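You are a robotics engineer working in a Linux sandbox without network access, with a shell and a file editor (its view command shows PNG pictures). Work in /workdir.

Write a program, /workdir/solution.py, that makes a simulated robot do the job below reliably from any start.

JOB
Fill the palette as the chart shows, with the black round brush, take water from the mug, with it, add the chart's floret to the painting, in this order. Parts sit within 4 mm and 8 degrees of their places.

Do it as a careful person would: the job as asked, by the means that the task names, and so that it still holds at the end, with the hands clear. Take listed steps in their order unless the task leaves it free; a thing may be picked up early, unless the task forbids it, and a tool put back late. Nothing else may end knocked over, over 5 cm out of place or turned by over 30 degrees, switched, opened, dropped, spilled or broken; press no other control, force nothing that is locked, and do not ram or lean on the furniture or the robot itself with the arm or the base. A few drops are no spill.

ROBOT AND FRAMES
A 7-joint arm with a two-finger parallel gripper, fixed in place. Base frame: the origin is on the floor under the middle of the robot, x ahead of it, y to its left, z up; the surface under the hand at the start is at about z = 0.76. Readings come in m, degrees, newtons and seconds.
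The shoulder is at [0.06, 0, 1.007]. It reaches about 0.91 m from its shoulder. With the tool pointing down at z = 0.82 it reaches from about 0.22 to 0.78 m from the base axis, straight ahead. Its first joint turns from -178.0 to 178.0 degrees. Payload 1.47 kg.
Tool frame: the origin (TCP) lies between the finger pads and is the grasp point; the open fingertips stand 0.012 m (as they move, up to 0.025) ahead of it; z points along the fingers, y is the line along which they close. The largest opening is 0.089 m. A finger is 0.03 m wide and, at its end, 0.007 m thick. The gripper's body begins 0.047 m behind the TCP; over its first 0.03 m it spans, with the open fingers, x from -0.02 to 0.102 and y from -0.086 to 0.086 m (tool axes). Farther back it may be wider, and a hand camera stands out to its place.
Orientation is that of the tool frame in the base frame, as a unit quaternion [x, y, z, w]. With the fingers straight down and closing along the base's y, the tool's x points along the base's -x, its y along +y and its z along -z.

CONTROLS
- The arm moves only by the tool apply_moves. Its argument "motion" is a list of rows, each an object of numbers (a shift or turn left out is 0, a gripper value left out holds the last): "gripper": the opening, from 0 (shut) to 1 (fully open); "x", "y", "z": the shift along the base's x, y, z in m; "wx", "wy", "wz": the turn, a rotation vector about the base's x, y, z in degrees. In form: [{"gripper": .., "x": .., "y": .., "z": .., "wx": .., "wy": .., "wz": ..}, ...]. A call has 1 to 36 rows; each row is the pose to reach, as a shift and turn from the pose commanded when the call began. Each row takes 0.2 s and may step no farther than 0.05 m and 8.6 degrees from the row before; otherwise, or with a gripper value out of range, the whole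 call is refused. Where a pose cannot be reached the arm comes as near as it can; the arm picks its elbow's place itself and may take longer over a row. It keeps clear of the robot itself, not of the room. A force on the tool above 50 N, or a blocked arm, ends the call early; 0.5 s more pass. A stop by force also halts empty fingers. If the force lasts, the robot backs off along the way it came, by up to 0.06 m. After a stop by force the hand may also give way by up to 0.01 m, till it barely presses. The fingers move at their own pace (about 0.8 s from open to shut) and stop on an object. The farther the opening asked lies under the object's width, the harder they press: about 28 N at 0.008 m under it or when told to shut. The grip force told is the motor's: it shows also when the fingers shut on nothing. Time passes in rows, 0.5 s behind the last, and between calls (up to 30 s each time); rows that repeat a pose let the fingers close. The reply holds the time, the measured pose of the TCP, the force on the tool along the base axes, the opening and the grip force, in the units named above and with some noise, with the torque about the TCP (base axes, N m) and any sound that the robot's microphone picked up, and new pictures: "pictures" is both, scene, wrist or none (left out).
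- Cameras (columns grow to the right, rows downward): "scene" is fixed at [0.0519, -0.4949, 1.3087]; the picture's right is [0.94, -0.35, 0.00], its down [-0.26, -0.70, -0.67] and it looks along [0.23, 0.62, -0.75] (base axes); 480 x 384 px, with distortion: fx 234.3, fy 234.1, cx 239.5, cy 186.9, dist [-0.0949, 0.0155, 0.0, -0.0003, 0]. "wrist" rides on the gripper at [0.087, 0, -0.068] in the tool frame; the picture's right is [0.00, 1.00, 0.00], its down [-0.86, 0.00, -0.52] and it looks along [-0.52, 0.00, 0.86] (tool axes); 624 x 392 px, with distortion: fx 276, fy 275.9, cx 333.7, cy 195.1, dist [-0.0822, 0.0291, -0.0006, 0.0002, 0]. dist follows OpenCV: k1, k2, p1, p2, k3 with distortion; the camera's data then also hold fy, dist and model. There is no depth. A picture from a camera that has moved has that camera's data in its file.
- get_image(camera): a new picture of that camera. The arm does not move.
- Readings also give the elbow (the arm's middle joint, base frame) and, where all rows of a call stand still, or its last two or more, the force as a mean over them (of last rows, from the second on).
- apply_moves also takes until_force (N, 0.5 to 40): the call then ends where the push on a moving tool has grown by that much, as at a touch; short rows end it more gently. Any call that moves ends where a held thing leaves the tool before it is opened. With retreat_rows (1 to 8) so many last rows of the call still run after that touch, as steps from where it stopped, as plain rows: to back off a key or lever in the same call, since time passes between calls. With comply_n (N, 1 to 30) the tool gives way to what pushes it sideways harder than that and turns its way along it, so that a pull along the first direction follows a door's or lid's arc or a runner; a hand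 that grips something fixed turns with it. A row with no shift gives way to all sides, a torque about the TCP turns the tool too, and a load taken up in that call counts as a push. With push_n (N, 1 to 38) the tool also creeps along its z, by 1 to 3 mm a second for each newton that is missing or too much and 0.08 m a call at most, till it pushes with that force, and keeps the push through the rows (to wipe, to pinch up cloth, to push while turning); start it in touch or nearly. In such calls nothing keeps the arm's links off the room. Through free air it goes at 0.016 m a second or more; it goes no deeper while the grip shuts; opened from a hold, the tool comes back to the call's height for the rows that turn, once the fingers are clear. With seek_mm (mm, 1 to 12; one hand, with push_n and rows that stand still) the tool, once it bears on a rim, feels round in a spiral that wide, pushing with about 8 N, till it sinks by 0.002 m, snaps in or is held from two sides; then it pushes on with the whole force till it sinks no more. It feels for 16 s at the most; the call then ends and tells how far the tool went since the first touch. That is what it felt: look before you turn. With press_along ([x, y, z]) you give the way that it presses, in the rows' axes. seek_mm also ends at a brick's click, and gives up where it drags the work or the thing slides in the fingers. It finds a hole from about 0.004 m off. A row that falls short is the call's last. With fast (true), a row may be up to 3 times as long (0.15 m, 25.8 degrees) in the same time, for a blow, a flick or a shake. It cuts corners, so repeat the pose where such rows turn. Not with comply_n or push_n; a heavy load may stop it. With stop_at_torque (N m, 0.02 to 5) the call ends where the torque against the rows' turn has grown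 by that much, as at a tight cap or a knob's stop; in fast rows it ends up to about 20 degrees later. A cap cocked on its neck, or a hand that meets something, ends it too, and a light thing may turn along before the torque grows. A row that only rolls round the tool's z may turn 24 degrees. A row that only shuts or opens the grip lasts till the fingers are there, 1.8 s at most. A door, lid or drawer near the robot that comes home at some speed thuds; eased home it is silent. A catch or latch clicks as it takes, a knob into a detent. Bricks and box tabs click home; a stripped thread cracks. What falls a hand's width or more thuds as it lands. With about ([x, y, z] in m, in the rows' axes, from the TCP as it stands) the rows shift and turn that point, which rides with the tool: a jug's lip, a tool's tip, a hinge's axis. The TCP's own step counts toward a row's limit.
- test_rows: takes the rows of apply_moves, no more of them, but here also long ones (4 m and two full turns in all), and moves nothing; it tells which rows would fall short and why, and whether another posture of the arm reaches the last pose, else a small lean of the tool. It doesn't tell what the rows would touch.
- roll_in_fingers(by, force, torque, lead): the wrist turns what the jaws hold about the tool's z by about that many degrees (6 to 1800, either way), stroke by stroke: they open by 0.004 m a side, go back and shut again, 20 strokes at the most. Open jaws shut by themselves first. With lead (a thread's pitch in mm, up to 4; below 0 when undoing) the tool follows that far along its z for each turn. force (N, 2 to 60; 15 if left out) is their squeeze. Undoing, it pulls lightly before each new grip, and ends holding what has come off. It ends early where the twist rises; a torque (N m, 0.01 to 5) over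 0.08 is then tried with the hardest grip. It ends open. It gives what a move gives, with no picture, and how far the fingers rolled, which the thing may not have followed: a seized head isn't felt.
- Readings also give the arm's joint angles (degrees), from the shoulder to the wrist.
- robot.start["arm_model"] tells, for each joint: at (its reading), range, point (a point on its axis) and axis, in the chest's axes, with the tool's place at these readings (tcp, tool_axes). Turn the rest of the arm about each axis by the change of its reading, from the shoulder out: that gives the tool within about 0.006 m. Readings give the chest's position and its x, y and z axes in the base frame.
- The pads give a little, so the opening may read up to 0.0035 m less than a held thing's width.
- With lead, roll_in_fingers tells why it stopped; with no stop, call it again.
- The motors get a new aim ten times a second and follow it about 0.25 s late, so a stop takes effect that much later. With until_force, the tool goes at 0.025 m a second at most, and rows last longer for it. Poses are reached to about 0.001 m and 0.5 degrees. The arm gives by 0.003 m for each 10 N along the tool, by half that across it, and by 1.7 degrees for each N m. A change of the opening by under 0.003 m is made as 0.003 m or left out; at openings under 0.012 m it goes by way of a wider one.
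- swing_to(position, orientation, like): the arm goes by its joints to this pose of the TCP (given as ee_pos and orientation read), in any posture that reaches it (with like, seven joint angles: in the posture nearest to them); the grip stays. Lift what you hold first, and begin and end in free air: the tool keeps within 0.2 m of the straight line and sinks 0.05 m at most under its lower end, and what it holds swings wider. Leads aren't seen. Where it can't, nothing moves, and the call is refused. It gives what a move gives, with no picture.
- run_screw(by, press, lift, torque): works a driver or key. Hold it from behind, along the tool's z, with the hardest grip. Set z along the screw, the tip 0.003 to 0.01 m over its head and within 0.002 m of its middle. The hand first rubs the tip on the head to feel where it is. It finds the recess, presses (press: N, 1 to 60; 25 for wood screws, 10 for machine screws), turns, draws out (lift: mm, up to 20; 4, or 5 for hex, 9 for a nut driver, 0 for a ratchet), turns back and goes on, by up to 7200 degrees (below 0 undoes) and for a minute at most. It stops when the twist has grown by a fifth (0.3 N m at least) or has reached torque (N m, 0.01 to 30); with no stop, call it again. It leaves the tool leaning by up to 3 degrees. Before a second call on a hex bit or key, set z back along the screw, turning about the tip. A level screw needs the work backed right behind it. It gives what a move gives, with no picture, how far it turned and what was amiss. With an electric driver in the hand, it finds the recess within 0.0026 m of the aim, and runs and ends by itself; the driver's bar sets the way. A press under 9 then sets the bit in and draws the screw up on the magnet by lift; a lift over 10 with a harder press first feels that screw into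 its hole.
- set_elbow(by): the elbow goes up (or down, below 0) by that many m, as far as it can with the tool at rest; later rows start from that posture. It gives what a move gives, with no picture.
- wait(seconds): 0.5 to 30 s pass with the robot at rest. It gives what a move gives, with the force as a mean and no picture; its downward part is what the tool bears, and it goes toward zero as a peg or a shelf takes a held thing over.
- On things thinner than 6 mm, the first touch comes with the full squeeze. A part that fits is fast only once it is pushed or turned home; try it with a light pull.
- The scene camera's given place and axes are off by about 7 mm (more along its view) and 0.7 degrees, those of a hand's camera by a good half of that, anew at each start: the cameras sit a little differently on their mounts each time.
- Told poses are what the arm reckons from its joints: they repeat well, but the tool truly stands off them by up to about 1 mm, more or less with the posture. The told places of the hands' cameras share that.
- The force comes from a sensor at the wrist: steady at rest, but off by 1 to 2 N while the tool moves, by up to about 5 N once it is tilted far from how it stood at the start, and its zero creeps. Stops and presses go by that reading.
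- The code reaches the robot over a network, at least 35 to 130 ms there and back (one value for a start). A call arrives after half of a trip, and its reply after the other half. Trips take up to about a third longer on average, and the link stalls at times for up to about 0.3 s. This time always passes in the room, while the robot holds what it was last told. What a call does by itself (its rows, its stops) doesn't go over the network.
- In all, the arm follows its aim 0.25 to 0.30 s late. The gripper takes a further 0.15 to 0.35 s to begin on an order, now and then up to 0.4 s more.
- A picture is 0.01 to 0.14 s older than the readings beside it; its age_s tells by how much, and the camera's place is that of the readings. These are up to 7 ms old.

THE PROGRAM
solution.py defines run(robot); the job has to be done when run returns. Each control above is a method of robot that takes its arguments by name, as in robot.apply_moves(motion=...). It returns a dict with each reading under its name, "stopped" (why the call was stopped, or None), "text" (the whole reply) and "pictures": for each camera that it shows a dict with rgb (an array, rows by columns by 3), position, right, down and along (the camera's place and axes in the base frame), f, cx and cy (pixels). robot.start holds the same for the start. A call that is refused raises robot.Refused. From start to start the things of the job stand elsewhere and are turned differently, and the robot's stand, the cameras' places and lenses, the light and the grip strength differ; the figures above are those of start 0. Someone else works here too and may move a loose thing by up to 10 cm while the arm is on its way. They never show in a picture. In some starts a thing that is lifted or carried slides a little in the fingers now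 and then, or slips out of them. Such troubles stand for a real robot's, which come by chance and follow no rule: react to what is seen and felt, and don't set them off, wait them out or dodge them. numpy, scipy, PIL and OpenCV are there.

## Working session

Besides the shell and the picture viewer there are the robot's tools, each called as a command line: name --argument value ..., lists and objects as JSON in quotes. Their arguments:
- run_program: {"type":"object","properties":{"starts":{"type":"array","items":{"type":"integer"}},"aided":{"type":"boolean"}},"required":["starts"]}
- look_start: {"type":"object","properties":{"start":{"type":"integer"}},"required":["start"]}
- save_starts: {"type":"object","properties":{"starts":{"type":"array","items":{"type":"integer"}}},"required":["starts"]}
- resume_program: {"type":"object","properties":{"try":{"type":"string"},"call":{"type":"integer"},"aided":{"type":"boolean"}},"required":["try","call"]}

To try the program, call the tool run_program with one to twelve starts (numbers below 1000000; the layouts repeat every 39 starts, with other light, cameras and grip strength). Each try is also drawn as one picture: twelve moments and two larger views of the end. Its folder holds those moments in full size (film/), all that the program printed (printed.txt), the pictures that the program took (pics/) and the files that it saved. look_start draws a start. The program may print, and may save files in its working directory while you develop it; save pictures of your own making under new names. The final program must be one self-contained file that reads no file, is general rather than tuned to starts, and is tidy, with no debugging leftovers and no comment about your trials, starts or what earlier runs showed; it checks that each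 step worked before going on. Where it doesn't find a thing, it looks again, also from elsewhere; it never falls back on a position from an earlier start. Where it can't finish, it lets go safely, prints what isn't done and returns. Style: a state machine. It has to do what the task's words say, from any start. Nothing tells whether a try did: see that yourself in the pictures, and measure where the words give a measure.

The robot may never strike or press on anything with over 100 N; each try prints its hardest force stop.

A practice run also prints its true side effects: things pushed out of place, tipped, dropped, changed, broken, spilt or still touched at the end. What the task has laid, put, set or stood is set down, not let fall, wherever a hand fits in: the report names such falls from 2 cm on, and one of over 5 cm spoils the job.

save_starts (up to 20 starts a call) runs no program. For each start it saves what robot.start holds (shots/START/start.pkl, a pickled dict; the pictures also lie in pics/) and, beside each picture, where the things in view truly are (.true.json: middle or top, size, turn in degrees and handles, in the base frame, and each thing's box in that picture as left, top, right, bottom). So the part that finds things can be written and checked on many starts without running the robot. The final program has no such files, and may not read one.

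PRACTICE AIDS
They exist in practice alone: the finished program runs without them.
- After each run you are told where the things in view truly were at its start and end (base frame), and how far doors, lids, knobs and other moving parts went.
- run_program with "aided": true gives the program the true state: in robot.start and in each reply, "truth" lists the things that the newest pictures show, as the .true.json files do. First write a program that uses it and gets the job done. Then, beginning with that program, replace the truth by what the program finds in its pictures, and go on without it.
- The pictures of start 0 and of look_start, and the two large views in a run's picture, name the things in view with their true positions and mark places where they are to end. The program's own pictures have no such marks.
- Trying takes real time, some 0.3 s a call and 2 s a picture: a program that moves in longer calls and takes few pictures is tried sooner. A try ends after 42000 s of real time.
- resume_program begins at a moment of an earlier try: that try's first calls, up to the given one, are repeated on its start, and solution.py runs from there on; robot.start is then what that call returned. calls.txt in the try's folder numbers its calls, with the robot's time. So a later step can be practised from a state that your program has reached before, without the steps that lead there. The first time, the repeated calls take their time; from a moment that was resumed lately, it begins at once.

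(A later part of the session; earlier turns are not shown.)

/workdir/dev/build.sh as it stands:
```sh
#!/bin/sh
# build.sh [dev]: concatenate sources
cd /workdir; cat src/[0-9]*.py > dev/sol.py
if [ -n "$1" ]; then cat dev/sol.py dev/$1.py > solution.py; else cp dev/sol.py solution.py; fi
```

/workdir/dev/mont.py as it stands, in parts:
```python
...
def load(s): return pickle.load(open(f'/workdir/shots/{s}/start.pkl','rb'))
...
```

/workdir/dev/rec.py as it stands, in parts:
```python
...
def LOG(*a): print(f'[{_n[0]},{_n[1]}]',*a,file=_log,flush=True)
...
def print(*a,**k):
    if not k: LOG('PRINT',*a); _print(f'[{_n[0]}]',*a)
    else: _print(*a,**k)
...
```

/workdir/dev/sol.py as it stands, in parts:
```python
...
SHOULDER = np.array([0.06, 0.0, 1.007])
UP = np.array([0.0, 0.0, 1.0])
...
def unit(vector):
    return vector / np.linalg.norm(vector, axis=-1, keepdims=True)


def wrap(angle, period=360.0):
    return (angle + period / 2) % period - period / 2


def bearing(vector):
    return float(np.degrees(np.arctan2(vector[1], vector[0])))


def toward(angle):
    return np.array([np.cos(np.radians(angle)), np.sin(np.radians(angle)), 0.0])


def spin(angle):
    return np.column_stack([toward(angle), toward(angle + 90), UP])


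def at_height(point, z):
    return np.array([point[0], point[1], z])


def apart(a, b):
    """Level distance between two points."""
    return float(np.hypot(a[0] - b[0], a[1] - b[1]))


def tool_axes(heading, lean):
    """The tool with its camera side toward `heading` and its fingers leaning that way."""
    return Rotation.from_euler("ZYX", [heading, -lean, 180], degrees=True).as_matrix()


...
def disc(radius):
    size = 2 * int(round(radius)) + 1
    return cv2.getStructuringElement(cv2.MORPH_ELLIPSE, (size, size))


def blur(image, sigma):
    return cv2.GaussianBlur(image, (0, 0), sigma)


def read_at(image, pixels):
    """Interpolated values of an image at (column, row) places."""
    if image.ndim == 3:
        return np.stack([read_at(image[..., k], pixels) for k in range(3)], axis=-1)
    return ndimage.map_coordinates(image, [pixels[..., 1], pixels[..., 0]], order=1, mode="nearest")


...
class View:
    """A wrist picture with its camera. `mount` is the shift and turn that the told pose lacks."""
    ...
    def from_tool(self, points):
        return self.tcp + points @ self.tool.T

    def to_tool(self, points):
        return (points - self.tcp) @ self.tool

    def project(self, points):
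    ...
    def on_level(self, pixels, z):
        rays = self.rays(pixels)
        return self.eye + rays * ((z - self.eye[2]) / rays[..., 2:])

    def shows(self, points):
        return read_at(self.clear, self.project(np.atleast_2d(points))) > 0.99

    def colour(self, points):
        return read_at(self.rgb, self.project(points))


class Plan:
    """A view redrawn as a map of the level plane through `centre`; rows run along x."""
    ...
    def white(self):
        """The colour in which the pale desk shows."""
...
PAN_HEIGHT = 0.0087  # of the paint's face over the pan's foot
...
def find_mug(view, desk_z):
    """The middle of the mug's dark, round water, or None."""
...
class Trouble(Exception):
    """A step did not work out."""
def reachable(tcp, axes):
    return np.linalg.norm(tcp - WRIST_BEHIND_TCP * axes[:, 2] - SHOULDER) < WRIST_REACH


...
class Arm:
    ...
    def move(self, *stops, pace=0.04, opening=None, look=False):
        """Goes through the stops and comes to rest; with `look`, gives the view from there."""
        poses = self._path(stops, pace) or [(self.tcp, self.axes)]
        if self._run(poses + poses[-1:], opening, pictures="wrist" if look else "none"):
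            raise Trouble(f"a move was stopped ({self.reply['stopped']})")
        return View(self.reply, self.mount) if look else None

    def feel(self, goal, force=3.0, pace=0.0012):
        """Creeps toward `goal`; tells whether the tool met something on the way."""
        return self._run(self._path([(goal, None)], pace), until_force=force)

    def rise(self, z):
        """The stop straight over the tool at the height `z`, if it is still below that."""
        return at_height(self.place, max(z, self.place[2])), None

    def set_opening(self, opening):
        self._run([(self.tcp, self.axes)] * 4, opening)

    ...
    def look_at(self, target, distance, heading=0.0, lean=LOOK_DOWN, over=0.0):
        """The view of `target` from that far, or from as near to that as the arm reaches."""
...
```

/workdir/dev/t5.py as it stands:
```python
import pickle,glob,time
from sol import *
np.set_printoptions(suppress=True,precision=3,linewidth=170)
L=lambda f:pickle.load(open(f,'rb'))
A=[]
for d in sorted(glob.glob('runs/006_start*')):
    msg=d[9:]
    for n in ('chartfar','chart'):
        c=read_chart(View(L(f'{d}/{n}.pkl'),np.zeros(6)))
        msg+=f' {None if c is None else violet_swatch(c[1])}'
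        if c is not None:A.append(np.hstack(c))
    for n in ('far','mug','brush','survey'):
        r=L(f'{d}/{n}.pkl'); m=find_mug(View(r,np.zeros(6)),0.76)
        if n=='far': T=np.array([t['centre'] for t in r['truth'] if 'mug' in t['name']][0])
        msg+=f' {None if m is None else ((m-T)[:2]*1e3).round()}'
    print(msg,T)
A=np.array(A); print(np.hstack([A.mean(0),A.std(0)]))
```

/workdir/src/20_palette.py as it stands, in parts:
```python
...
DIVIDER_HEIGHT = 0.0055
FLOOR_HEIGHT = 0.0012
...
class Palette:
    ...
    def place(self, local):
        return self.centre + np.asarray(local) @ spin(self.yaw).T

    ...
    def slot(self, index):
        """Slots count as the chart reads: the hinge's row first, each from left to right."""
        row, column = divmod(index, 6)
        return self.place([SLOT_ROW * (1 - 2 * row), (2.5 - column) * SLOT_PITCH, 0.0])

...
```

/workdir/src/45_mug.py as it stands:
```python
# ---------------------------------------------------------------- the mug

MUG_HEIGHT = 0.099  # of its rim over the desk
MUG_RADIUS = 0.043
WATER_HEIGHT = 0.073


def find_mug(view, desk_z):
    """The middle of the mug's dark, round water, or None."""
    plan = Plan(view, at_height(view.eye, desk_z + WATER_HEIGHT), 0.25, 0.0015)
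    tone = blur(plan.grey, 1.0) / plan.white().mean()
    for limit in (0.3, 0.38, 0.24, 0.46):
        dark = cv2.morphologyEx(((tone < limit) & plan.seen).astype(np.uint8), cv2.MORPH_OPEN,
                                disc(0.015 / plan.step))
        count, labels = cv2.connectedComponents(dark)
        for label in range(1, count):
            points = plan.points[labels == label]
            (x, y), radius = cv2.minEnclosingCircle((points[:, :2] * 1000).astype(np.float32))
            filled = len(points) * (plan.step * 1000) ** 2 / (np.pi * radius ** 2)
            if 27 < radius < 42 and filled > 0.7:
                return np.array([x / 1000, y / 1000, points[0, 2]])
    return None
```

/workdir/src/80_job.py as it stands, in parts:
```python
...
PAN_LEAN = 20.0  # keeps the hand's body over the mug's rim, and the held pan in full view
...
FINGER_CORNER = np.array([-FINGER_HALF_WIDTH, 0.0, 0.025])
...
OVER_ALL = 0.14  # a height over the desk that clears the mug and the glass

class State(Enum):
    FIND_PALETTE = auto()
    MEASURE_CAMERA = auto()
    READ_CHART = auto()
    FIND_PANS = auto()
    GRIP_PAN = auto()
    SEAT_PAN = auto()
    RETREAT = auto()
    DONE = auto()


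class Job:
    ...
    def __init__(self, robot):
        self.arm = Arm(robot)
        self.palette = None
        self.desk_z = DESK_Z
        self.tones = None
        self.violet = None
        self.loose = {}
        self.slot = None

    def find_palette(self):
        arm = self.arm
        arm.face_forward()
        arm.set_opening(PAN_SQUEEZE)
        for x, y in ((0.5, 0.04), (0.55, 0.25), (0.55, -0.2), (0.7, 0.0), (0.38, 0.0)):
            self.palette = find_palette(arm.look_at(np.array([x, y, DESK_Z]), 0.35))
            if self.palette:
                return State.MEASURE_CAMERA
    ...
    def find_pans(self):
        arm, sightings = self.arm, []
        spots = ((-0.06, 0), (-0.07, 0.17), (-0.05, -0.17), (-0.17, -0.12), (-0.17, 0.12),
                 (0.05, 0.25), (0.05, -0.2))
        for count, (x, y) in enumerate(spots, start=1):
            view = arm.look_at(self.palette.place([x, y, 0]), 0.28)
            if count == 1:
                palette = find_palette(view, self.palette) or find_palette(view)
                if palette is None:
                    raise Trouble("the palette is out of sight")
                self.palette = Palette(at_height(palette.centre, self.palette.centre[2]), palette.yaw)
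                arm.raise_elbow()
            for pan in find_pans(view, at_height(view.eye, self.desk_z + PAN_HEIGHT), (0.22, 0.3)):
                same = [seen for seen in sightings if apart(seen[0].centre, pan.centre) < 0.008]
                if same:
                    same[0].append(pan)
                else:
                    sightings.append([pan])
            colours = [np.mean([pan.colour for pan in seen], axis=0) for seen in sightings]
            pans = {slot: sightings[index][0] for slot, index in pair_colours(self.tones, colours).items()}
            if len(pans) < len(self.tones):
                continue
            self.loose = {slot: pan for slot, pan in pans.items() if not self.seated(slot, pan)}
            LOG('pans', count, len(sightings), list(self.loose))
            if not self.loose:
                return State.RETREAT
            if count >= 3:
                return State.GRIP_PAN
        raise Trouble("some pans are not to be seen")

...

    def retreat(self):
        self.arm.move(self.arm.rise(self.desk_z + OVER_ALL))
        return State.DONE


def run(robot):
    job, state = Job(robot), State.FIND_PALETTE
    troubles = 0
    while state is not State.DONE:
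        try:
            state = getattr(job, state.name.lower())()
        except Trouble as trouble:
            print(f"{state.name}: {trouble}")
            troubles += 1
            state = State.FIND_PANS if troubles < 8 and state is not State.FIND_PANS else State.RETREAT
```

View /workdir/v/a.png

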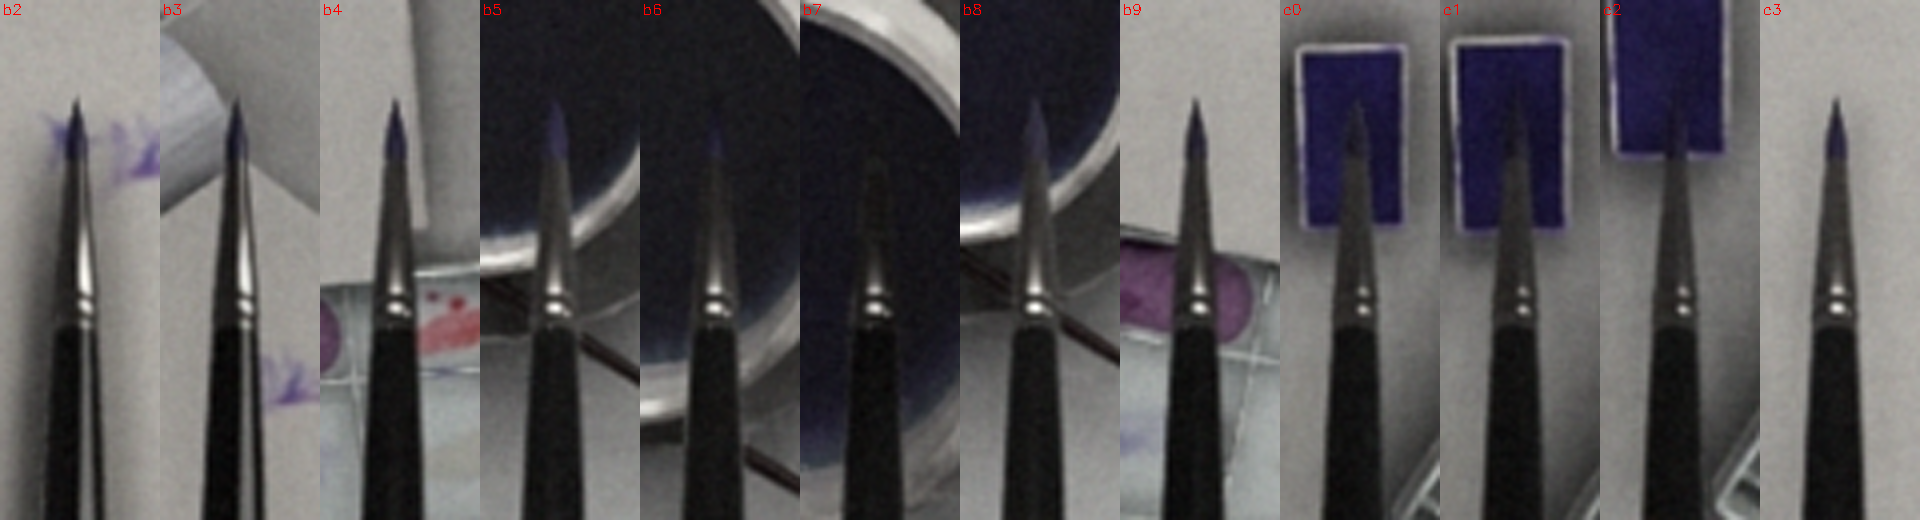

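```bash
cd /workdir && cat > src/50_brush.py <<'E'
# ---------------------------------------------------------------- the brush

BRUSH_LENGTH = 0.203
BRUSH_RADIUS = 0.0045


@dataclass
class Brush:
    butt: np.ndarray
    tip: np.ndarray

    @property
    def way(self):
        return unit(self.tip - self.butt)

    @property
    def middle(self):
        return (self.butt + self.tip) / 2

    @property
    def slope(self):
        return float(np.degrees(np.arcsin(self.way[2])))


def trace_brush(view, centre, yaw):
    """The black brush, laid level through `centre`, if it lies about along that line."""
    step = 0.0005
    along, across = np.arange(-0.17, 0.17, step), np.arange(-0.014, 0.0141, step)
    middle = len(along) // 2
    for _ in range(2):
        points = centre + along[:, None, None] * toward(yaw) + across[:, None] * toward(yaw + 90)
        strip = blur(view.colour(points), 1.0)
        value = strip.max(axis=2)
        ground = cv2.morphologyEx(value, cv2.MORPH_CLOSE, np.ones((1, 27), np.uint8))
        dark = (value < 0.62 * ground) & (abs(across) < 0.008)
        runs = ndimage.label(ndimage.binary_closing(dark[:, abs(across) < 0.004].any(axis=1), np.ones(9)))[0]
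        rows = np.flatnonzero((runs == runs[middle]) & dark.any(axis=1))
        if runs[middle] == 0 or len(rows) < 200:
            return None
        first, last = across[dark[rows].argmax(axis=1)], -across[dark[rows, ::-1].argmax(axis=1)]
        shift, slant = least_squares(lambda p: p[0] + p[1] * along[rows] - (first + last) / 2,
                                     [0, 0], loss="cauchy", f_scale=0.0005, gtol=None).x
        centre, yaw = centre + shift * toward(yaw + 90), yaw + np.degrees(slant)
    ends = [centre + along[row] * toward(yaw) for row in rows[[0, -1]]]
    handle = np.percentile(strip[rows[100:-100]][:, abs(across) < 0.0021], 40, axis=(0, 1))
    black = np.ptp(handle) < 0.25 * handle.mean() + 2 and np.median(last - first) > 0.0055
    if not black or abs(apart(*ends) - BRUSH_LENGTH) > 0.016 or not view.shows(np.array(ends)).all():
        return None
    mass = np.where(dark, 1 - value / (ground + 1), 0).sum(axis=1)[rows]
    return Brush(*ends) if mass[:90].sum() > mass[-90:].sum() else Brush(*ends[::-1])


def find_brush(view, z):
    """The black brush as it would lie at the height `z`, or None."""
    plan = Plan(view, view.on_level(view.middle, z), (0.2, 0.25), 0.002)
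    value = np.log(plan.rgb.max(axis=2) + 8)
    thin = cv2.morphologyEx(value, cv2.MORPH_BLACKHAT, disc(4)) * plan.seen
    found = []
    for yaw in np.arange(0, 180, 1.5):
        cells = np.round(35 + np.linspace(-35, 35, 141)[:, None] * toward(yaw)[:2]).astype(int)
        stencil = np.zeros((71, 71), np.float32)
        np.add.at(stencil, tuple(cells.T), 1)
        scores = blur(cv2.filter2D(thin, -1, stencil, borderType=cv2.BORDER_CONSTANT), 1.0)
        for _ in range(2):
            _, score, _, (column, row) = cv2.minMaxLoc(scores)
            found.append((score, plan.points[row, column], yaw))
            cv2.circle(scores, (column, row), 30, 0, -1)
    traced = (trace_brush(view, centre, yaw)
              for _, centre, yaw in sorted(found, key=lambda entry: -entry[0])[:25])
    return next(filter(None, traced), None)


def cross_sightings(views, brushes):
    """The brush in space, from its level sightings in two views from either side of it."""
    normals = [unit(np.cross(brush.butt - view.eye, brush.tip - view.eye))
               for view, brush in zip(views, brushes)]
    ends = np.zeros((2, 3))
    for one, other in ((0, 1), (1, 0)):
        rays = np.array([brushes[one].butt, brushes[one].tip]) - views[one].eye
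        depth = (views[other].eye - views[one].eye) @ normals[other] / (rays @ normals[other])
        ends += (views[one].eye + rays * depth[:, None]) / 2
    return Brush(*ends)


def tuft_pixel(view):
    """Where the point of the held brush shows against a pale ground, or None."""
    rows, across = np.arange(4.0, 215), np.arange(-10, 11)
    line = view.project(view.from_tool(np.linspace([0.12, 0, 0.13], [-0.06, 0, 0.13], 10)))
    columns = np.interp(rows, line[:, 1], line[:, 0])
    strip = read_at(view.rgb[..., :2].mean(axis=2),
                    np.stack(np.broadcast_arrays(columns[:, None] + across, rows[:, None]), axis=-1))
    ground = ndimage.uniform_filter1d(strip[:, abs(across) > 5].mean(axis=1), 3)
    cover = 1 - strip[:, abs(across) <= 5] / (ground[:, None] + 1e-3)
    width = cover.sum(axis=1)
    for row in range(7, len(rows) - 25):
        if (width[row:row + 25] > 1).all() and abs(width[row - 7:row - 4].mean()) < 0.4:
            area = np.maximum.accumulate(np.cumsum(width[row - 5:row + 25]))
            cone = cover[row:row + 10].sum(axis=0)
            return np.array([columns[row] + cone @ np.arange(-5, 6) / cone.sum(),
                             np.interp(8.0, area, rows[row - 5:row + 25]) - 5.5])
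    return None


E
cat > src/60_sheet.py <<'E'
# ---------------------------------------------------------------- the painting

SHEET_HALF = np.array([0.0875, 0.0595])
SHEET_HEIGHT = 0.009
STROKE_LENGTH = 0.0145
FAN = (42.0, 14.0, -14.0, -42.0)  # the floret's strokes, as turns from the painting's upright


@dataclass
class Sheet:
    centre: np.ndarray
    yaw: float  # the painting's upright, which points away from the painter

    def margin(self, points):
        """How far inside the sheet's edges the points lie."""
        return (SHEET_HALF - abs((points - self.centre) @ spin(self.yaw))[..., :2]).min(axis=-1)


def violetness(colours, paper):
    share = colours / paper
    return share[..., 2] - share[..., 1]


def find_sheet(view, desk_z):
    """The even rectangle of the painting's size that bears violet marks, or None."""
    step, reach = 0.002, 56
    plan = Plan(view, view.on_level(view.middle, desk_z + SHEET_HEIGHT), (0.26, 0.34), step)
    shade = blur(np.log(plan.grey + 10), 0.8)
    edges = np.where(plan.seen, np.minimum(np.hypot(*np.gradient(shade)), 0.03), 0.015).astype(np.float32)
    grid = np.dstack(np.mgrid[-reach:reach + 1, -reach:reach + 1, :1]) * step
    found = []
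    for yaw in np.arange(-90, 90, 2.0):
        margin = Sheet(np.zeros(3), yaw).margin(grid)
        rim, inside = abs(margin) < step, margin > 3 * step
        stencil = (rim / rim.sum() - 1.5 * inside / inside.sum()).astype(np.float32)
        _, score, _, (column, row) = cv2.minMaxLoc(cv2.matchTemplate(edges, stencil, cv2.TM_CCORR))
        found.append((score, Sheet(plan.points[row + reach, column + reach], float(yaw))))
    for score, sheet in sorted(found, key=lambda entry: -entry[0]):
        inside = plan.rgb[sheet.margin(plan.points) > 0.006]
        marked = (violetness(inside, np.median(inside, axis=0)) > 0.1).mean()
        if score > 0.006 and 0.001 < marked < 0.05:
            return sheet
    return None


def bare_spots(view, sheet):
    """Points of the sheet, each with its distance from the nearest edge, mark or thing."""
    plan = Plan(view, sheet.centre, 0.11, 0.001)
    inside = (sheet.margin(plan.points) > 0) & plan.seen
    tone = blur(plan.rgb, 1.0)
    paper = np.median(tone[inside], axis=0)
    bare = inside & (violetness(tone, paper) < 0.06) & ((tone / paper).min(axis=2) > 0.7)
    room = cv2.distanceTransform(bare.astype(np.uint8), cv2.DIST_L2, 5) * plan.step
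    return plan.points[bare], room[bare]


def stroke_length(view, foot, yaw):
    """How far an unbroken violet line runs from `foot` that way."""
    along, across = np.arange(0, 0.025, 0.0005), np.arange(-0.0015, 0.0016, 0.0005)
    paper = np.median(Plan(view, foot, 0.02, 0.001).rgb, axis=(0, 1))
    points = foot + along[:, None, None] * toward(yaw) + across[:, None] * toward(yaw + 90)
    painted = blur(violetness(view.colour(points), paper), 1.0).max(axis=1) > 0.07
    gaps = along[~painted & (along > 0.003)]
    return float(gaps[0] if len(gaps) else along[-1])


E
sh dev/build.sh rec; cat > dev/t7.py <<'E'
import pickle,glob,time
from sol import *
np.set_printoptions(suppress=True,precision=1,linewidth=170)
L=lambda f:pickle.load(open(f,'rb'))
for d in sorted(glob.glob('runs/006_start*')):
    msg=d[14:]; T={}
    for n in ('far','mug','brush'):
        r=L(f'{d}/{n}.pkl'); v=View(r,np.zeros(6)); T.update({t['name']:np.array(t['centre']) for t in r['truth']})
        b=find_brush(v,.774); s=find_sheet(v,.76)
        msg+=' | '+(f"{((b.middle-T['black round brush'])[:2]*1e3).round()} {bearing(b.way):.1f} {apart(b.butt,b.tip)*1e3:.0f}" if b else 'None')
        msg+=' '+(f"{((s.centre-T['begun flower painting'])[:2]*1e3).round()} {s.yaw:.0f} {bare_spots(v,s)[1].max()*1e3:.0f}" if s else 'None')
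    for n in ('left','right','survey'):
        v=View(L(f'{d}/{n}.pkl'),np.zeros(6))
        if find_brush(v,.774) or find_sheet(v,.76): msg+=' FP'+n
    v=View(L(f'{d}/mug.pkl'),np.zeros(6)); m=find_mug(v,.76); rr=np.arange(.02,.055,.0002)
    P=np.median([v.colour(m+rr[:,None]*toward(a)).mean(1) for a in range(0,360,5)],axis=0); P/=P.max()
    msg+=f' mug {rr[np.argmax(P>P[0]+.12)]*1e3:.1f} {rr[P.argmax()]*1e3:.1f}'
    print(msg)
m=np.array([2.17e-3,-.6e-3,2.2e-3,*np.radians([-.29,-.09,.19])])
for f in sorted(glob.glob('runs/007_start3/*.pkl')): print(f[16:-4],tuft_pixel(View(L(f),m)),end=' ')
E
python3 dev/t7.py
```

```text
0 | [4. 6.] 33.2 203 [-2.  2.] -14 48 | [4. 7.] 33.5 206 [-2.  5.] -14 48 | [4. 5.] 33.2 204 [0. 1.] -12 48 mug 34.4 40.2
1 | None [-2. -5.] -14 47 | [ 4. -1.] 33.2 199 [-2. -5.] -14 48 | [3. 1.] 33.2 197 [-2. -4.] -12 47 mug 33.8 38.8
13 | None [  1. -10.] -14 48 | [ 8. -5.] 32.9 202 [ 1. -8.] -14 48 | [ 7. -5.] 32.6 204 [ 3. -9.] -14 48 FPright FPsurvey mug 32.2 41.2
17 | [4. 6.] 33.4 203 [-0.  2.] -14 48 | [4. 7.] 33.6 204 [-0.  6.] -14 48 | [5. 4.] 33.3 204 [2. 2.] -14 48 FPleft FPright FPsurvey mug 34.0 37.8
2 | None [-3. -2.] -14 48 | [3. 1.] 33.0 200 [-2. -2.] -14 48 | [1. 2.] 33.1 199 [-3. -2.] -14 48 FPright mug 34.4 38.4
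29 | [8. 9.] 33.2 200 [3. 4.] -14 48 | [7. 8.] 33.5 202 [1. 6.] -14 49 | [7. 9.] 33.5 201 [3. 4.] -12 48 FPright FPsurvey mug 34.4 37.6
36 | None [2. 2.] -12 48 | [8. 6.] 34.3 205 [2. 4.] -12 48 | [9. 5.] 33.7 203 [4. 2.] -12 48 FPleft FPright FPsurvey mug 34.6 40.4
4 | [10.  6.] 33.5 202 [5. 2.] -14 48 | [9. 6.] 33.7 205 [3. 3.] -14 48 | [10.  4.] 33.5 205 [5. 2.] -12 48 FPleft FPright mug 34.2 40.0
5 | None [2. 5.] -14 48 | [ 6. 10.] 33.7 207 [2. 9.] -14 48 | [6. 6.] 33.6 205 [2. 3.] -14 48 FPleft FPright FPsurvey mug 35.2 40.2
6 | None [ 0. -4.] -14 47 | [ 8. -0.] 33.5 200 [ 0. -3.] -14 48 | [8. 2.] 33.1 197 [ 0. -2.] -12 47 mug 33.2 38.8
7 | None [-2.  2.] -14 48 | [3. 5.] 33.7 204 [-2.  2.] -14 48 | [3. 4.] 33.0 203 [-2.  2.] -12 48 FPleft mug 33.2 41.4
8 | None [2. 1.] -14 48 | [7. 4.] 33.4 201 [1. 1.] -14 48 | [7. 6.] 32.9 199 [2. 1.] -12 47 FPleft FPright mug 30.8 39.8
b0 [329.9 114.7] b1 [329.8  54.1] b2 [329.7  54.3] b3 [330.6  45.1] b4 [331.   58.2] b5 [330.1 107.7] b6 None b7 None b8 [330. 107.] b9 [330.5  54. ] c0 None c1 None c2 [329.6  65.6] c3 [330.6  53.3] d0a [330.4  53.1] d0b [330.2  53. ] d1a [330.4  52.9] d1b [330.3  53. ] d2a [330.2  51.9] d2b [330.4  44.9] d3a [330.2  48.2] d3b None d4a [330.3  44. ] d4b [329.1  14.5] e [330.5  53.3] 
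```

```bash
cd /workdir && python3 - <<'E'
s=open('src/60_sheet.py').read()
s=s.replace('''        inside = plan.rgb[sheet.margin(plan.points) > 0.006]
        marked = (violetness(inside, np.median(inside, axis=0)) > 0.1).mean()
        if score > 0.006 and 0.001 < marked < 0.05:
''','''        inside = sheet.margin(plan.points) > 0.006
        marked = (violetness(plan.rgb[inside], np.median(plan.rgb[inside], axis=0)) > 0.1).mean()
        if score > 0.006 and 0.001 < marked < 0.05 and plan.seen[inside].mean() > 0.9:
''')
open('src/60_sheet.py','w').write(s)
E
sh dev/build.sh rec; sed 's/^            return sheet/            print(round(score,4),round(marked,3),end=" "); return sheet/' dev/sol.py > dev/sol2.py; cat > dev/t8.py <<'E'
import pickle,glob,time
from sol2 import *
np.set_printoptions(suppress=True,precision=2,linewidth=170)
L=lambda f:pickle.load(open(f,'rb'))
ims=[]
for d in sorted(glob.glob('runs/006_start*')):
    for n in ('far','left','right','survey'):
        v=View(L(f'{d}/{n}.pkl'),np.zeros(6)); s=find_sheet(v,.76)
        if s and n!='far': print(n,s.centre,end=' ')
        if n!='far' and find_brush(v,.774): print('BRUSH',n)
    v=View(L(f'{d}/mug.pkl'),np.zeros(6)); m=find_mug(v,.76)
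    im=Plan(v,m,0.06,0.0008).rgb; im=(255*(im/im.max())**.7).astype(np.uint8); cv2.putText(im,d[14:],(2,14),0,0.5,(255,0,0)); ims.append(im)
cv2.imwrite('v/a.png',np.hstack(ims)[...,::-1])
E
python3 dev/t8.py
```

```text
0.0153 0.009 0.0168 0.006 0.0165 0.007 0.0065 0.031 right [ 0.54 -0.32  0.77] BRUSH right
BRUSH survey
0.0174 0.007 0.0062 0.002 left [0.4  0.45 0.77] 0.0061 0.028 right [ 0.53 -0.21  0.77] BRUSH survey
0.0168 0.007 BRUSH right
0.0178 0.006 BRUSH right
BRUSH survey
0.0183 0.006 0.0062 0.003 left [0.45 0.44 0.77] 0.0067 0.022 right [ 0.59 -0.21  0.77] BRUSH survey
0.0175 0.007 0.0064 0.002 left [0.45 0.3  0.77] BRUSH left
BRUSH right
0.0175 0.007 0.0067 0.001 left [0.4  0.35 0.77] 0.0064 0.032 right [ 0.54 -0.31  0.77] BRUSH survey
0.0167 0.006 0.0177 0.007 0.0063 0.004 left [0.4  0.35 0.77] 0.018 0.005 0.006 0.001 left [0.4  0.25 0.77] BRUSH right
```

View /workdir/v/a.png

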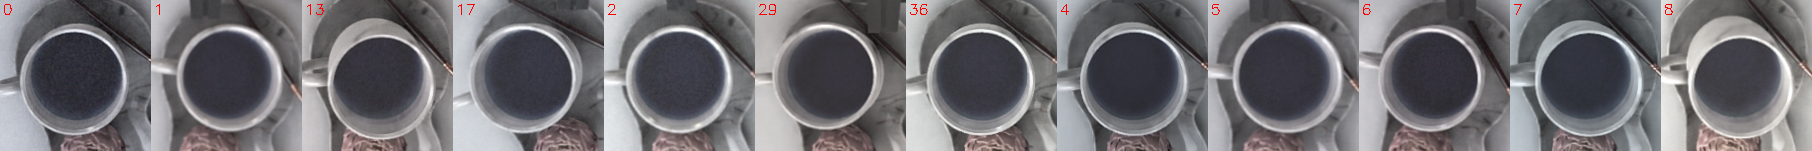

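```bash
cd /workdir && sed -i 's/score > 0.006/score > 0.011/' src/60_sheet.py; sh dev/build.sh rec; sed 's/^    return Brush(\*ends) if/    print(np.round(centre[:2],2),round(yaw),"%.2f %.2f %.2f"%(handle.mean()\/np.median(view.grey),min(mass[:60].sum(),mass[-60:].sum())\/mass[170:230].sum(),np.median((value\/ground)[rows,28])),end=" | ")\n&/' dev/sol.py > dev/sol2.py; cat > dev/t8.py <<'E'
import pickle,glob,time
from sol2 import *
L=lambda f:pickle.load(open(f,'rb'))
for ns in (('mug',),('left','right','survey')):
  for d in sorted(glob.glob('runs/006_start*')):
    for n in ns: find_brush(View(L(f'{d}/{n}.pkl'),np.zeros(6)),.774)
  print('\n')
E
python3 dev/t8.py
```

```text
[ 0.74 -0.01] 34 0.19 0.34 0.44 | [ 0.74 -0.07] 33 0.25 0.24 0.46 | [ 0.69 -0.02] 33 0.21 0.35 0.44 | [0.69 0.09] 34 0.23 0.32 0.45 | [0.69 0.08] 33 0.24 0.27 0.45 | [ 0.69 -0.06] 34 0.24 0.31 0.45 | [0.75 0.09] 34 0.21 0.34 0.42 | [ 0.74 -0.07] 34 0.21 0.36 0.44 | [ 0.69 -0.01] 34 0.26 0.29 0.49 | [ 0.7  -0.02] 33 0.21 0.29 0.42 | [ 0.69 -0.01] 34 0.21 0.32 0.46 | [ 0.7  -0.11] 33 0.23 0.31 0.46 | 

[0.48 0.05] 81 0.38 0.48 0.56 | [0.47 0.01] 80 0.47 0.46 0.63 | [0.47 0.12] 82 0.46 0.47 0.61 | [0.48 0.16] 81 0.42 0.41 0.52 | [ 0.47 -0.03] 81 0.43 0.50 0.59 | [ 0.47 -0.03] 81 0.48 0.33 0.62 | [0.52 0.11] 82 0.42 0.45 0.64 | [ 0.57 -0.01] 79 0.56 0.89 0.70 | [0.53 0.  ] 82 0.38 0.47 0.60 | [0.48 0.06] 81 0.60 0.36 0.63 | [ 0.48 -0.05] 81 0.39 0.38 0.54 | 
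```

```bash
cd /workdir && python3 - <<'E'
s=open('src/50_brush.py').read()
s=s.replace('''    black = np.ptp(handle) < 0.25 * handle.mean() + 2 and np.median(last - first) > 0.0055
    if not black or abs(apart(*ends) - BRUSH_LENGTH) > 0.016 or not view.shows(np.array(ends)).all():
''','''    black = np.ptp(handle) < 0.25 * handle.mean() + 2 and handle.mean() < 0.32 * np.median(view.grey)
    sized = np.median(last - first) > 0.0055 and abs(apart(*ends) - BRUSH_LENGTH) < 0.016
    if not (black and sized and view.shows(np.array(ends)).all()):
''')
open('src/50_brush.py','w').write(s)

s=open('src/20_palette.py').read()
s+='''def cleanest_well(view, palette):
    """The point on the floor of the lid's large wells that is most evenly pale all round."""
    plan = Plan(view, palette.place([0.076, 0, FLOOR_HEIGHT - DIVIDER_HEIGHT]), 0.13, 0.001)
    local = palette.local(plan.points)
    amid = (abs(local[..., 0] - 0.082) < 0.011) & (abs(abs(abs(local[..., 1]) - 0.059) - 0.0295) < 0.017)
    pale = blur(plan.rgb.min(axis=2), 1.5) * plan.seen
    even = cv2.erode(pale, disc(9)) / (cv2.dilate(pale, disc(9)) + 1)
    return plan.points[amid][even[amid].argmax()]


'''
open('src/20_palette.py','w').write(s)

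s=open('src/45_mug.py').read()
s=s.replace('''        dark = cv2.morphologyEx(((tone < limit) & plan.seen).astype(np.uint8), cv2.MORPH_OPEN,
                                disc(0.015 / plan.step))
''','''        dark = ndimage.binary_fill_holes((tone < limit) & plan.seen).astype(np.uint8)
        dark = cv2.morphologyEx(dark, cv2.MORPH_OPEN, disc(0.018 / plan.step))
''').replace("            if 27 < radius < 42 and filled > 0.7:","            red, _, blue = np.median(plan.rgb[labels == label], axis=0) / white\n            if 27 < radius < 42 and filled > 0.7 and blue > 1.1 * red:").replace("    tone = blur(plan.grey, 1.0) / plan.white().mean()","    white = plan.white()\n    tone = blur(plan.grey, 1.0) / white.mean()").replace("dark, round water","round, inky water")
open('src/45_mug.py','w').write(s)

s=open('src/80_job.py').read()
s=s.replace('''

class State''','''BRUSH_LEAN = 55.0  # so that the brush slants down like a pen once the tool is upright
BRUSH_OPENING = 0.022
BRUSH_GRIP = np.array([-0.0075, 0.0, 0.016])  # where the brush's axis crosses the pads
GRIP_TO_BUTT = 0.064
TUFT_SHIFT = 1400.0  # pixels by which the tuft's point moves for each metre that it is pressed
PRESS = 0.0016  # how far the tuft is pressed onto the paper


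class State''')
s=s.replace("    RETREAT = auto()","""    FEEL_PAPER = auto()
    GRIP_BRUSH = auto()
    GAUGE_TUFT = auto()
    WET_BRUSH = auto()
    LOAD_BRUSH = auto()
    PLAN_FLORET = auto()
    PAINT_FLORET = auto()
    PUT_BRUSH_BACK = auto()
    RETREAT = auto()""")
s=s.replace("        self.slot = None\n","""        self.slot = None
        self.sheet = None
        self.spot = None
        self.brush_rest = None
        self.tuft_pixel = None
        self.mug = None
        self.foot = None
        self.strokes = list(FAN)
""")
s=s.replace("""            if not self.loose:
                return State.RETREAT""","""            if not self.loose:
                return State.FEEL_PAPER""")
s=s.replace("    def retreat(self):",'''    def search(self, finder, spots, distance):
        """The first thing that `finder` finds in the views from over these spots."""
        for spot in spots:
            found = finder(self.arm.look_at(at_height(spot, self.desk_z), distance))
            if found is not None:
                return found
        return None

    def around(self, point):
        return [point + [x, y, 0] for x, y in ((0, 0), (-0.06, 0.1), (-0.06, -0.12), (-0.16, 0),
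                                              (0, 0.24), (0, -0.26), (-0.28, 0))]

    def locate_sheet(self):
        """Finds the painting and the roomiest bare spot on it that an upright tool reaches."""
        def finder(view):
            sheet = find_sheet(view, self.desk_z)
            return (sheet, *bare_spots(view, sheet)) if sheet else None

        found = self.search(finder, self.around(self.palette.place([0.16, -0.07, 0])), 0.32)
        if found is None:
            raise Trouble("the painting is not to be seen")
        sheet, points, room = found
        too_far = np.maximum(np.linalg.norm((points - SHOULDER)[:, :2], axis=1) - 0.72, 0)
        if self.brush_rest:
            room = np.minimum(room, abs(np.cross(points - self.brush_rest.butt, self.brush_rest.way)[:, 2]))
        best = (room - 0.5 * too_far).argmax()
        LOG('sheet', sheet, points[best] * 1e3, room[best])
        if room[best] < 0.02:
            raise Trouble("the painting has no bare place for the floret")
        return sheet, points[best]

    def feel_paper(self):
        arm = self.arm
        sheet, spot = self.locate_sheet()
        arm.point = FINGER_CORNER
        arm.move((spot + 0.05 * UP, tool_axes(bearing(spot), PAN_LEAN)), (spot + 0.008 * UP, None))
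        if not arm.feel(spot - 0.010 * UP, force=2.5) or arm.place[2] > spot[2] + 0.005:
            raise Trouble("the paper is not to be felt")
        LOG('paper', arm.place * 1e3)
        self.sheet = Sheet(at_height(sheet.centre, arm.place[2]), sheet.yaw)
        self.spot = at_height(spot, arm.place[2])
        return State.GRIP_BRUSH

    def locate_brush(self, near):
        z = self.desk_z + 0.013
        brush = self.search(lambda view: find_brush(view, z), self.around(near), 0.3)
        if brush is None:
            raise Trouble("the black brush is not to be seen")
        heading = wrap(bearing(brush.way), 180)
        views = [self.arm.look_at(brush.middle + spin(heading) @ [-0.02, side, 0], 0.25, heading)
                 for side in (-0.075, 0.075)]
        sightings = [trace_brush(view, brush.middle, heading) for view in views]
        if not all(sightings):
            raise Trouble("the brush is not where it was")
        brush = cross_sightings(views, sightings)
        LOG('brush', brush.butt * 1e3, brush.tip * 1e3)
        return brush

    def grip_brush(self):
        arm = self.arm
        brush = self.locate_brush(self.palette.place([0.1, 0.0, 0]))
        self.brush_rest = self.brush_rest or brush
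        grip = brush.butt + GRIP_TO_BUTT * brush.way
        axes = tool_axes(bearing(brush.way), BRUSH_LEAN)
        arm.point = BRUSH_GRIP
        view = arm.move((at_height(grip, arm.place[2]), axes), (grip + 0.035 * UP, None),
                        opening=BRUSH_OPENING, look=True)
        arm.move((grip + 0.012 * UP, axes))
        if arm.feel(grip):
            arm.move((arm.place + 0.001 * UP, None))
        LOG('gripb', (arm.place - grip) * 1e3)
        if arm.place[2] > grip[2] + 0.010:
            raise Trouble("the fingers do not get down beside the brush")
        arm.set_opening(0.0)
        if not self.holds_brush():
            raise Trouble("the fingers missed the brush")
        self.grip, self.tip = (np.array([grip, brush.tip]) - arm.tcp) @ arm.axes * [1, 0, 1]
        self.tuft_pixel = None
        arm.move(arm.rise(self.desk_z + 0.06), pace=0.015)
        return State.GAUGE_TUFT

    def holds_brush(self):
        return 0.005 < self.arm.opening < 0.012

    def carry_tuft(self, goal, axes, height):
        """Takes the brush's point to `goal` by way of that height over the desk, and looks."""
        arm = self.arm
        arm.point = self.tip
        z = max(self.desk_z + height, goal[2], arm.place[2])
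        view = arm.move(arm.rise(z), (at_height(goal, z), axes), (goal, None), pace=0.03, look=True)
        if not self.holds_brush():
            raise Trouble("the brush slipped out of the fingers")
        return view

    def check_tuft(self, view):
        pixel = tuft_pixel(view)
        LOG('tuft', pixel, self.tuft_pixel)
        if pixel is None or np.linalg.norm(pixel - self.tuft_pixel) > 1.8:
            raise Trouble("the brush slid in the fingers")

    def gauge_tuft(self):
        """Finds the brush's point by lowering it onto the palette's lid till the tuft gives."""
        arm = self.arm
        axes = tool_axes(self.palette.yaw, 0)
        for ground in (self.spot, self.spot + [0.03, 0, 0], self.palette.place([-0.09, 0, 0])):
            view = self.carry_tuft(ground + 0.045 * UP, axes, 0.06)
            pixel = tuft_pixel(view)
            if pixel is not None:
                break
        else:
            raise Trouble("the brush's point is not to be seen")
        self.well = cleanest_well(view, self.palette)
        LOG('gauge', pixel, view.project(arm.place), self.tip * 1e3, self.well * 1e3)
        view = self.carry_tuft(self.well + 0.007 * UP, axes, 0.03)
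        free = tuft_pixel(view)
        for height in np.arange(0.004, -0.008, -GAUGE_STEP):
            view = arm.move((self.well + height * UP, axes), look=True)
            pixel = tuft_pixel(view)
            LOG('  g', round((arm.place[2] - self.well[2]) * 1e3, 2), pixel, free)
            if pixel is None or free is None:
                raise Trouble("the brush's point is not to be seen")
            if free[1] - pixel[1] > GAUGE_END:
                break
        else:
            raise Trouble("the tuft does not touch the lid")
        self.tip = view.to_tool(view.on_level(free, self.well[2] - (free[1] - pixel[1]) / TUFT_SHIFT))
        self.tuft_pixel = free
        LOG('tip', self.tip * 1e3)
        self.check_tuft(arm.move((arm.place + 0.01 * UP, None), look=True))
        return State.WET_BRUSH

    def wet_brush(self):
        arm = self.arm
        near = self.palette.place([0.2, -0.15, 0]) if self.mug is None else self.mug
        arm.move(arm.rise(self.desk_z + OVER_ALL))
        for spots in (self.around(near), None):
            self.mug = self.search(lambda view: find_mug(view, self.desk_z), spots or [self.mug], 0.34)
            if self.mug is None:
                raise Trouble("the mug is not to be seen")
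        heading = bearing(self.mug - SHOULDER)
        for lean in range(0, 20, 3):
            axes = tool_axes(heading, lean)
            way = axes @ unit(self.tip - self.grip)
            sunk = MUG_HEIGHT - WATER_HEIGHT + 0.016
            dip = at_height(self.mug - way / way[2] * (sunk / 2 + 0.002), self.desk_z + MUG_HEIGHT - sunk)
            entry = at_height(self.mug, self.desk_z + MUG_HEIGHT + 0.012)
            if all(reachable(point - axes @ self.tip, axes) for point in (dip, entry)):
                break
        LOG('mug', self.mug * 1e3, lean)
        view = self.carry_tuft(entry, axes, MUG_HEIGHT)
        mug = find_mug(view, self.desk_z)
        LOG('mug2', mug if mug is None else mug * 1e3)
        if mug is None or apart(mug, self.mug) > 0.006:
            raise Trouble("the mug is not where it was")
        met = arm.feel(dip, force=3.0, pace=0.004)
        arm.move()
        arm.move((entry, None), pace=0.01)
        if met:
            raise Trouble("the brush met the mug")
        return State.LOAD_BRUSH

    def load_brush(self):
        arm = self.arm
        axes = tool_axes(self.palette.yaw, 0)
        view = self.carry_tuft(self.well + 0.02 * UP, axes, MUG_HEIGHT + 0.025)
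        self.check_tuft(view)
        palette = find_palette(view, self.palette)
        if palette is None:
            raise Trouble("the palette is not where it was")
        face = at_height(palette.slot(self.violet), self.desk_z + FLOOR_HEIGHT + PAN_HEIGHT)
        rub = [(face + spin(palette.yaw) @ [x, 0, z], None)
               for x, z in ((0.007, 0.003), (0.004, -0.002), (-0.007, -0.002), (-0.007, 0.003))]
        arm.move((face + 0.012 * UP, axes))
        arm.move(*rub * 2, pace=0.003)
        return State.PLAN_FLORET if self.strokes == list(FAN) else State.PAINT_FLORET

    def plan_floret(self):
        sheet, spot = self.locate_sheet()
        self.sheet = Sheet(at_height(sheet.centre, self.sheet.centre[2]), sheet.yaw)
        self.spot = at_height(spot, self.sheet.centre[2])
        self.foot = self.spot - 0.003 * toward(sheet.yaw)
        self.spot = self.foot - 0.012 * toward(sheet.yaw)
        return State.PAINT_FLORET

    def paint_floret(self):
        arm = self.arm
        while self.strokes:
            yaw = self.sheet.yaw + self.strokes[0]
            axes = tool_axes(yaw, 0)
            self.check_tuft(self.carry_tuft(self.spot + 0.008 * UP, axes, 0.017))
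            line = [(self.foot + run * toward(yaw) + z * UP, axes) for run, z in (
                (STROKE_LENGTH + 0.003, 0.003), (STROKE_LENGTH - PRESS, -PRESS), (0, -PRESS), (0, 0.004))]
            arm.move(line[0])
            arm.move(*line[1:], pace=0.0012)
            view = self.carry_tuft(self.spot + 0.008 * UP, axes, 0.017)
            length = stroke_length(view, self.foot, yaw)
            LOG('stroke', length, arm.reply['joint angles'])
            if length < 0.010:
                raise Trouble("a stroke left too short a line")
            self.strokes.pop(0)
        return State.PUT_BRUSH_BACK

    def put_brush_back(self):
        arm, rest = self.arm, self.brush_rest
        way = unit(self.tip - self.grip)
        lean = 90 + rest.slope - np.degrees(np.arctan2(way[0], way[2]))
        axes = tool_axes(bearing(rest.way), lean)
        grip = rest.tip - rest.way * np.linalg.norm(self.tip - self.grip)
        self.check_tuft(self.carry_tuft(self.spot + 0.06 * UP, axes, 0.06))
        arm.point = self.grip
        arm.move((at_height(grip, arm.place[2]), axes), (grip + 0.008 * UP, None), pace=0.02)
        met = arm.feel(grip - 0.002 * UP, force=2.0)
        LOG('down', met, (arm.place - grip) * 1e3, lean)
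        arm.set_opening(BRUSH_OPENING)
        arm.move(arm.rise(self.desk_z + 0.06), pace=0.015)
        brush = self.locate_brush(rest.middle - 0.08 * toward(0))
        if apart(brush.middle, rest.middle) > 0.03 or brush.way @ rest.way < 0.94:
            raise Trouble("the brush does not lie in its place")
        return State.RETREAT

    def retreat(self):''')
s=s.replace("state = State.FIND_PANS if troubles < 8 and state is not State.FIND_PANS else State.RETREAT","state = State.FIND_PANS if troubles < 8 and state in (State.GRIP_PAN, State.SEAT_PAN) else State.RETREAT")
s=s.replace("PRESS = 0.0016","GAUGE_STEP = 0.0006\nGAUGE_END = 3.0\nPRESS = 0.0016")
open('src/80_job.py','w').write(s)
E
sh dev/build.sh rec; python3 dev/t5.py | head -12 | cut -c1-80
```

```text
start0 5 None [-2. 12.] [-5. 16.] None None [ 0.786 -0.195  0.812]
start1 5 None [ 2. 10.] [ 1. 12.] None None [ 0.765 -0.218  0.812]
start13 5 None [6. 3.] [2. 7.] None None [ 0.759 -0.162  0.812]
start17 5 None [-4.  9.] [-5. 14.] None None [ 0.728 -0.12   0.812]
start2 5 None [-3. 10.] [-4. 14.] None None [ 0.723 -0.088  0.812]
start29 5 None [ 3. 15.] [ 1. 19.] None None [ 0.709 -0.274  0.812]
start36 5 None [ 5. 12.] [ 0. 16.] None None [ 0.786 -0.091  0.812]
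start4 5 None [ 8. 11.] [ 4. 16.] None None [ 0.784 -0.229  0.812]
start5 5 None [ 5. 13.] [ 2. 18.] None None [ 0.711 -0.168  0.812]
start6 5 None [ 7. 10.] [ 6. 13.] None None [ 0.717 -0.208  0.812]
start7 5 None [ 1. 13.] [-2. 16.] None None [ 0.749 -0.166  0.812]
start8 None None [ 5. 15.] [ 4. 17.] None None [ 0.768 -0.259  0.812]
```

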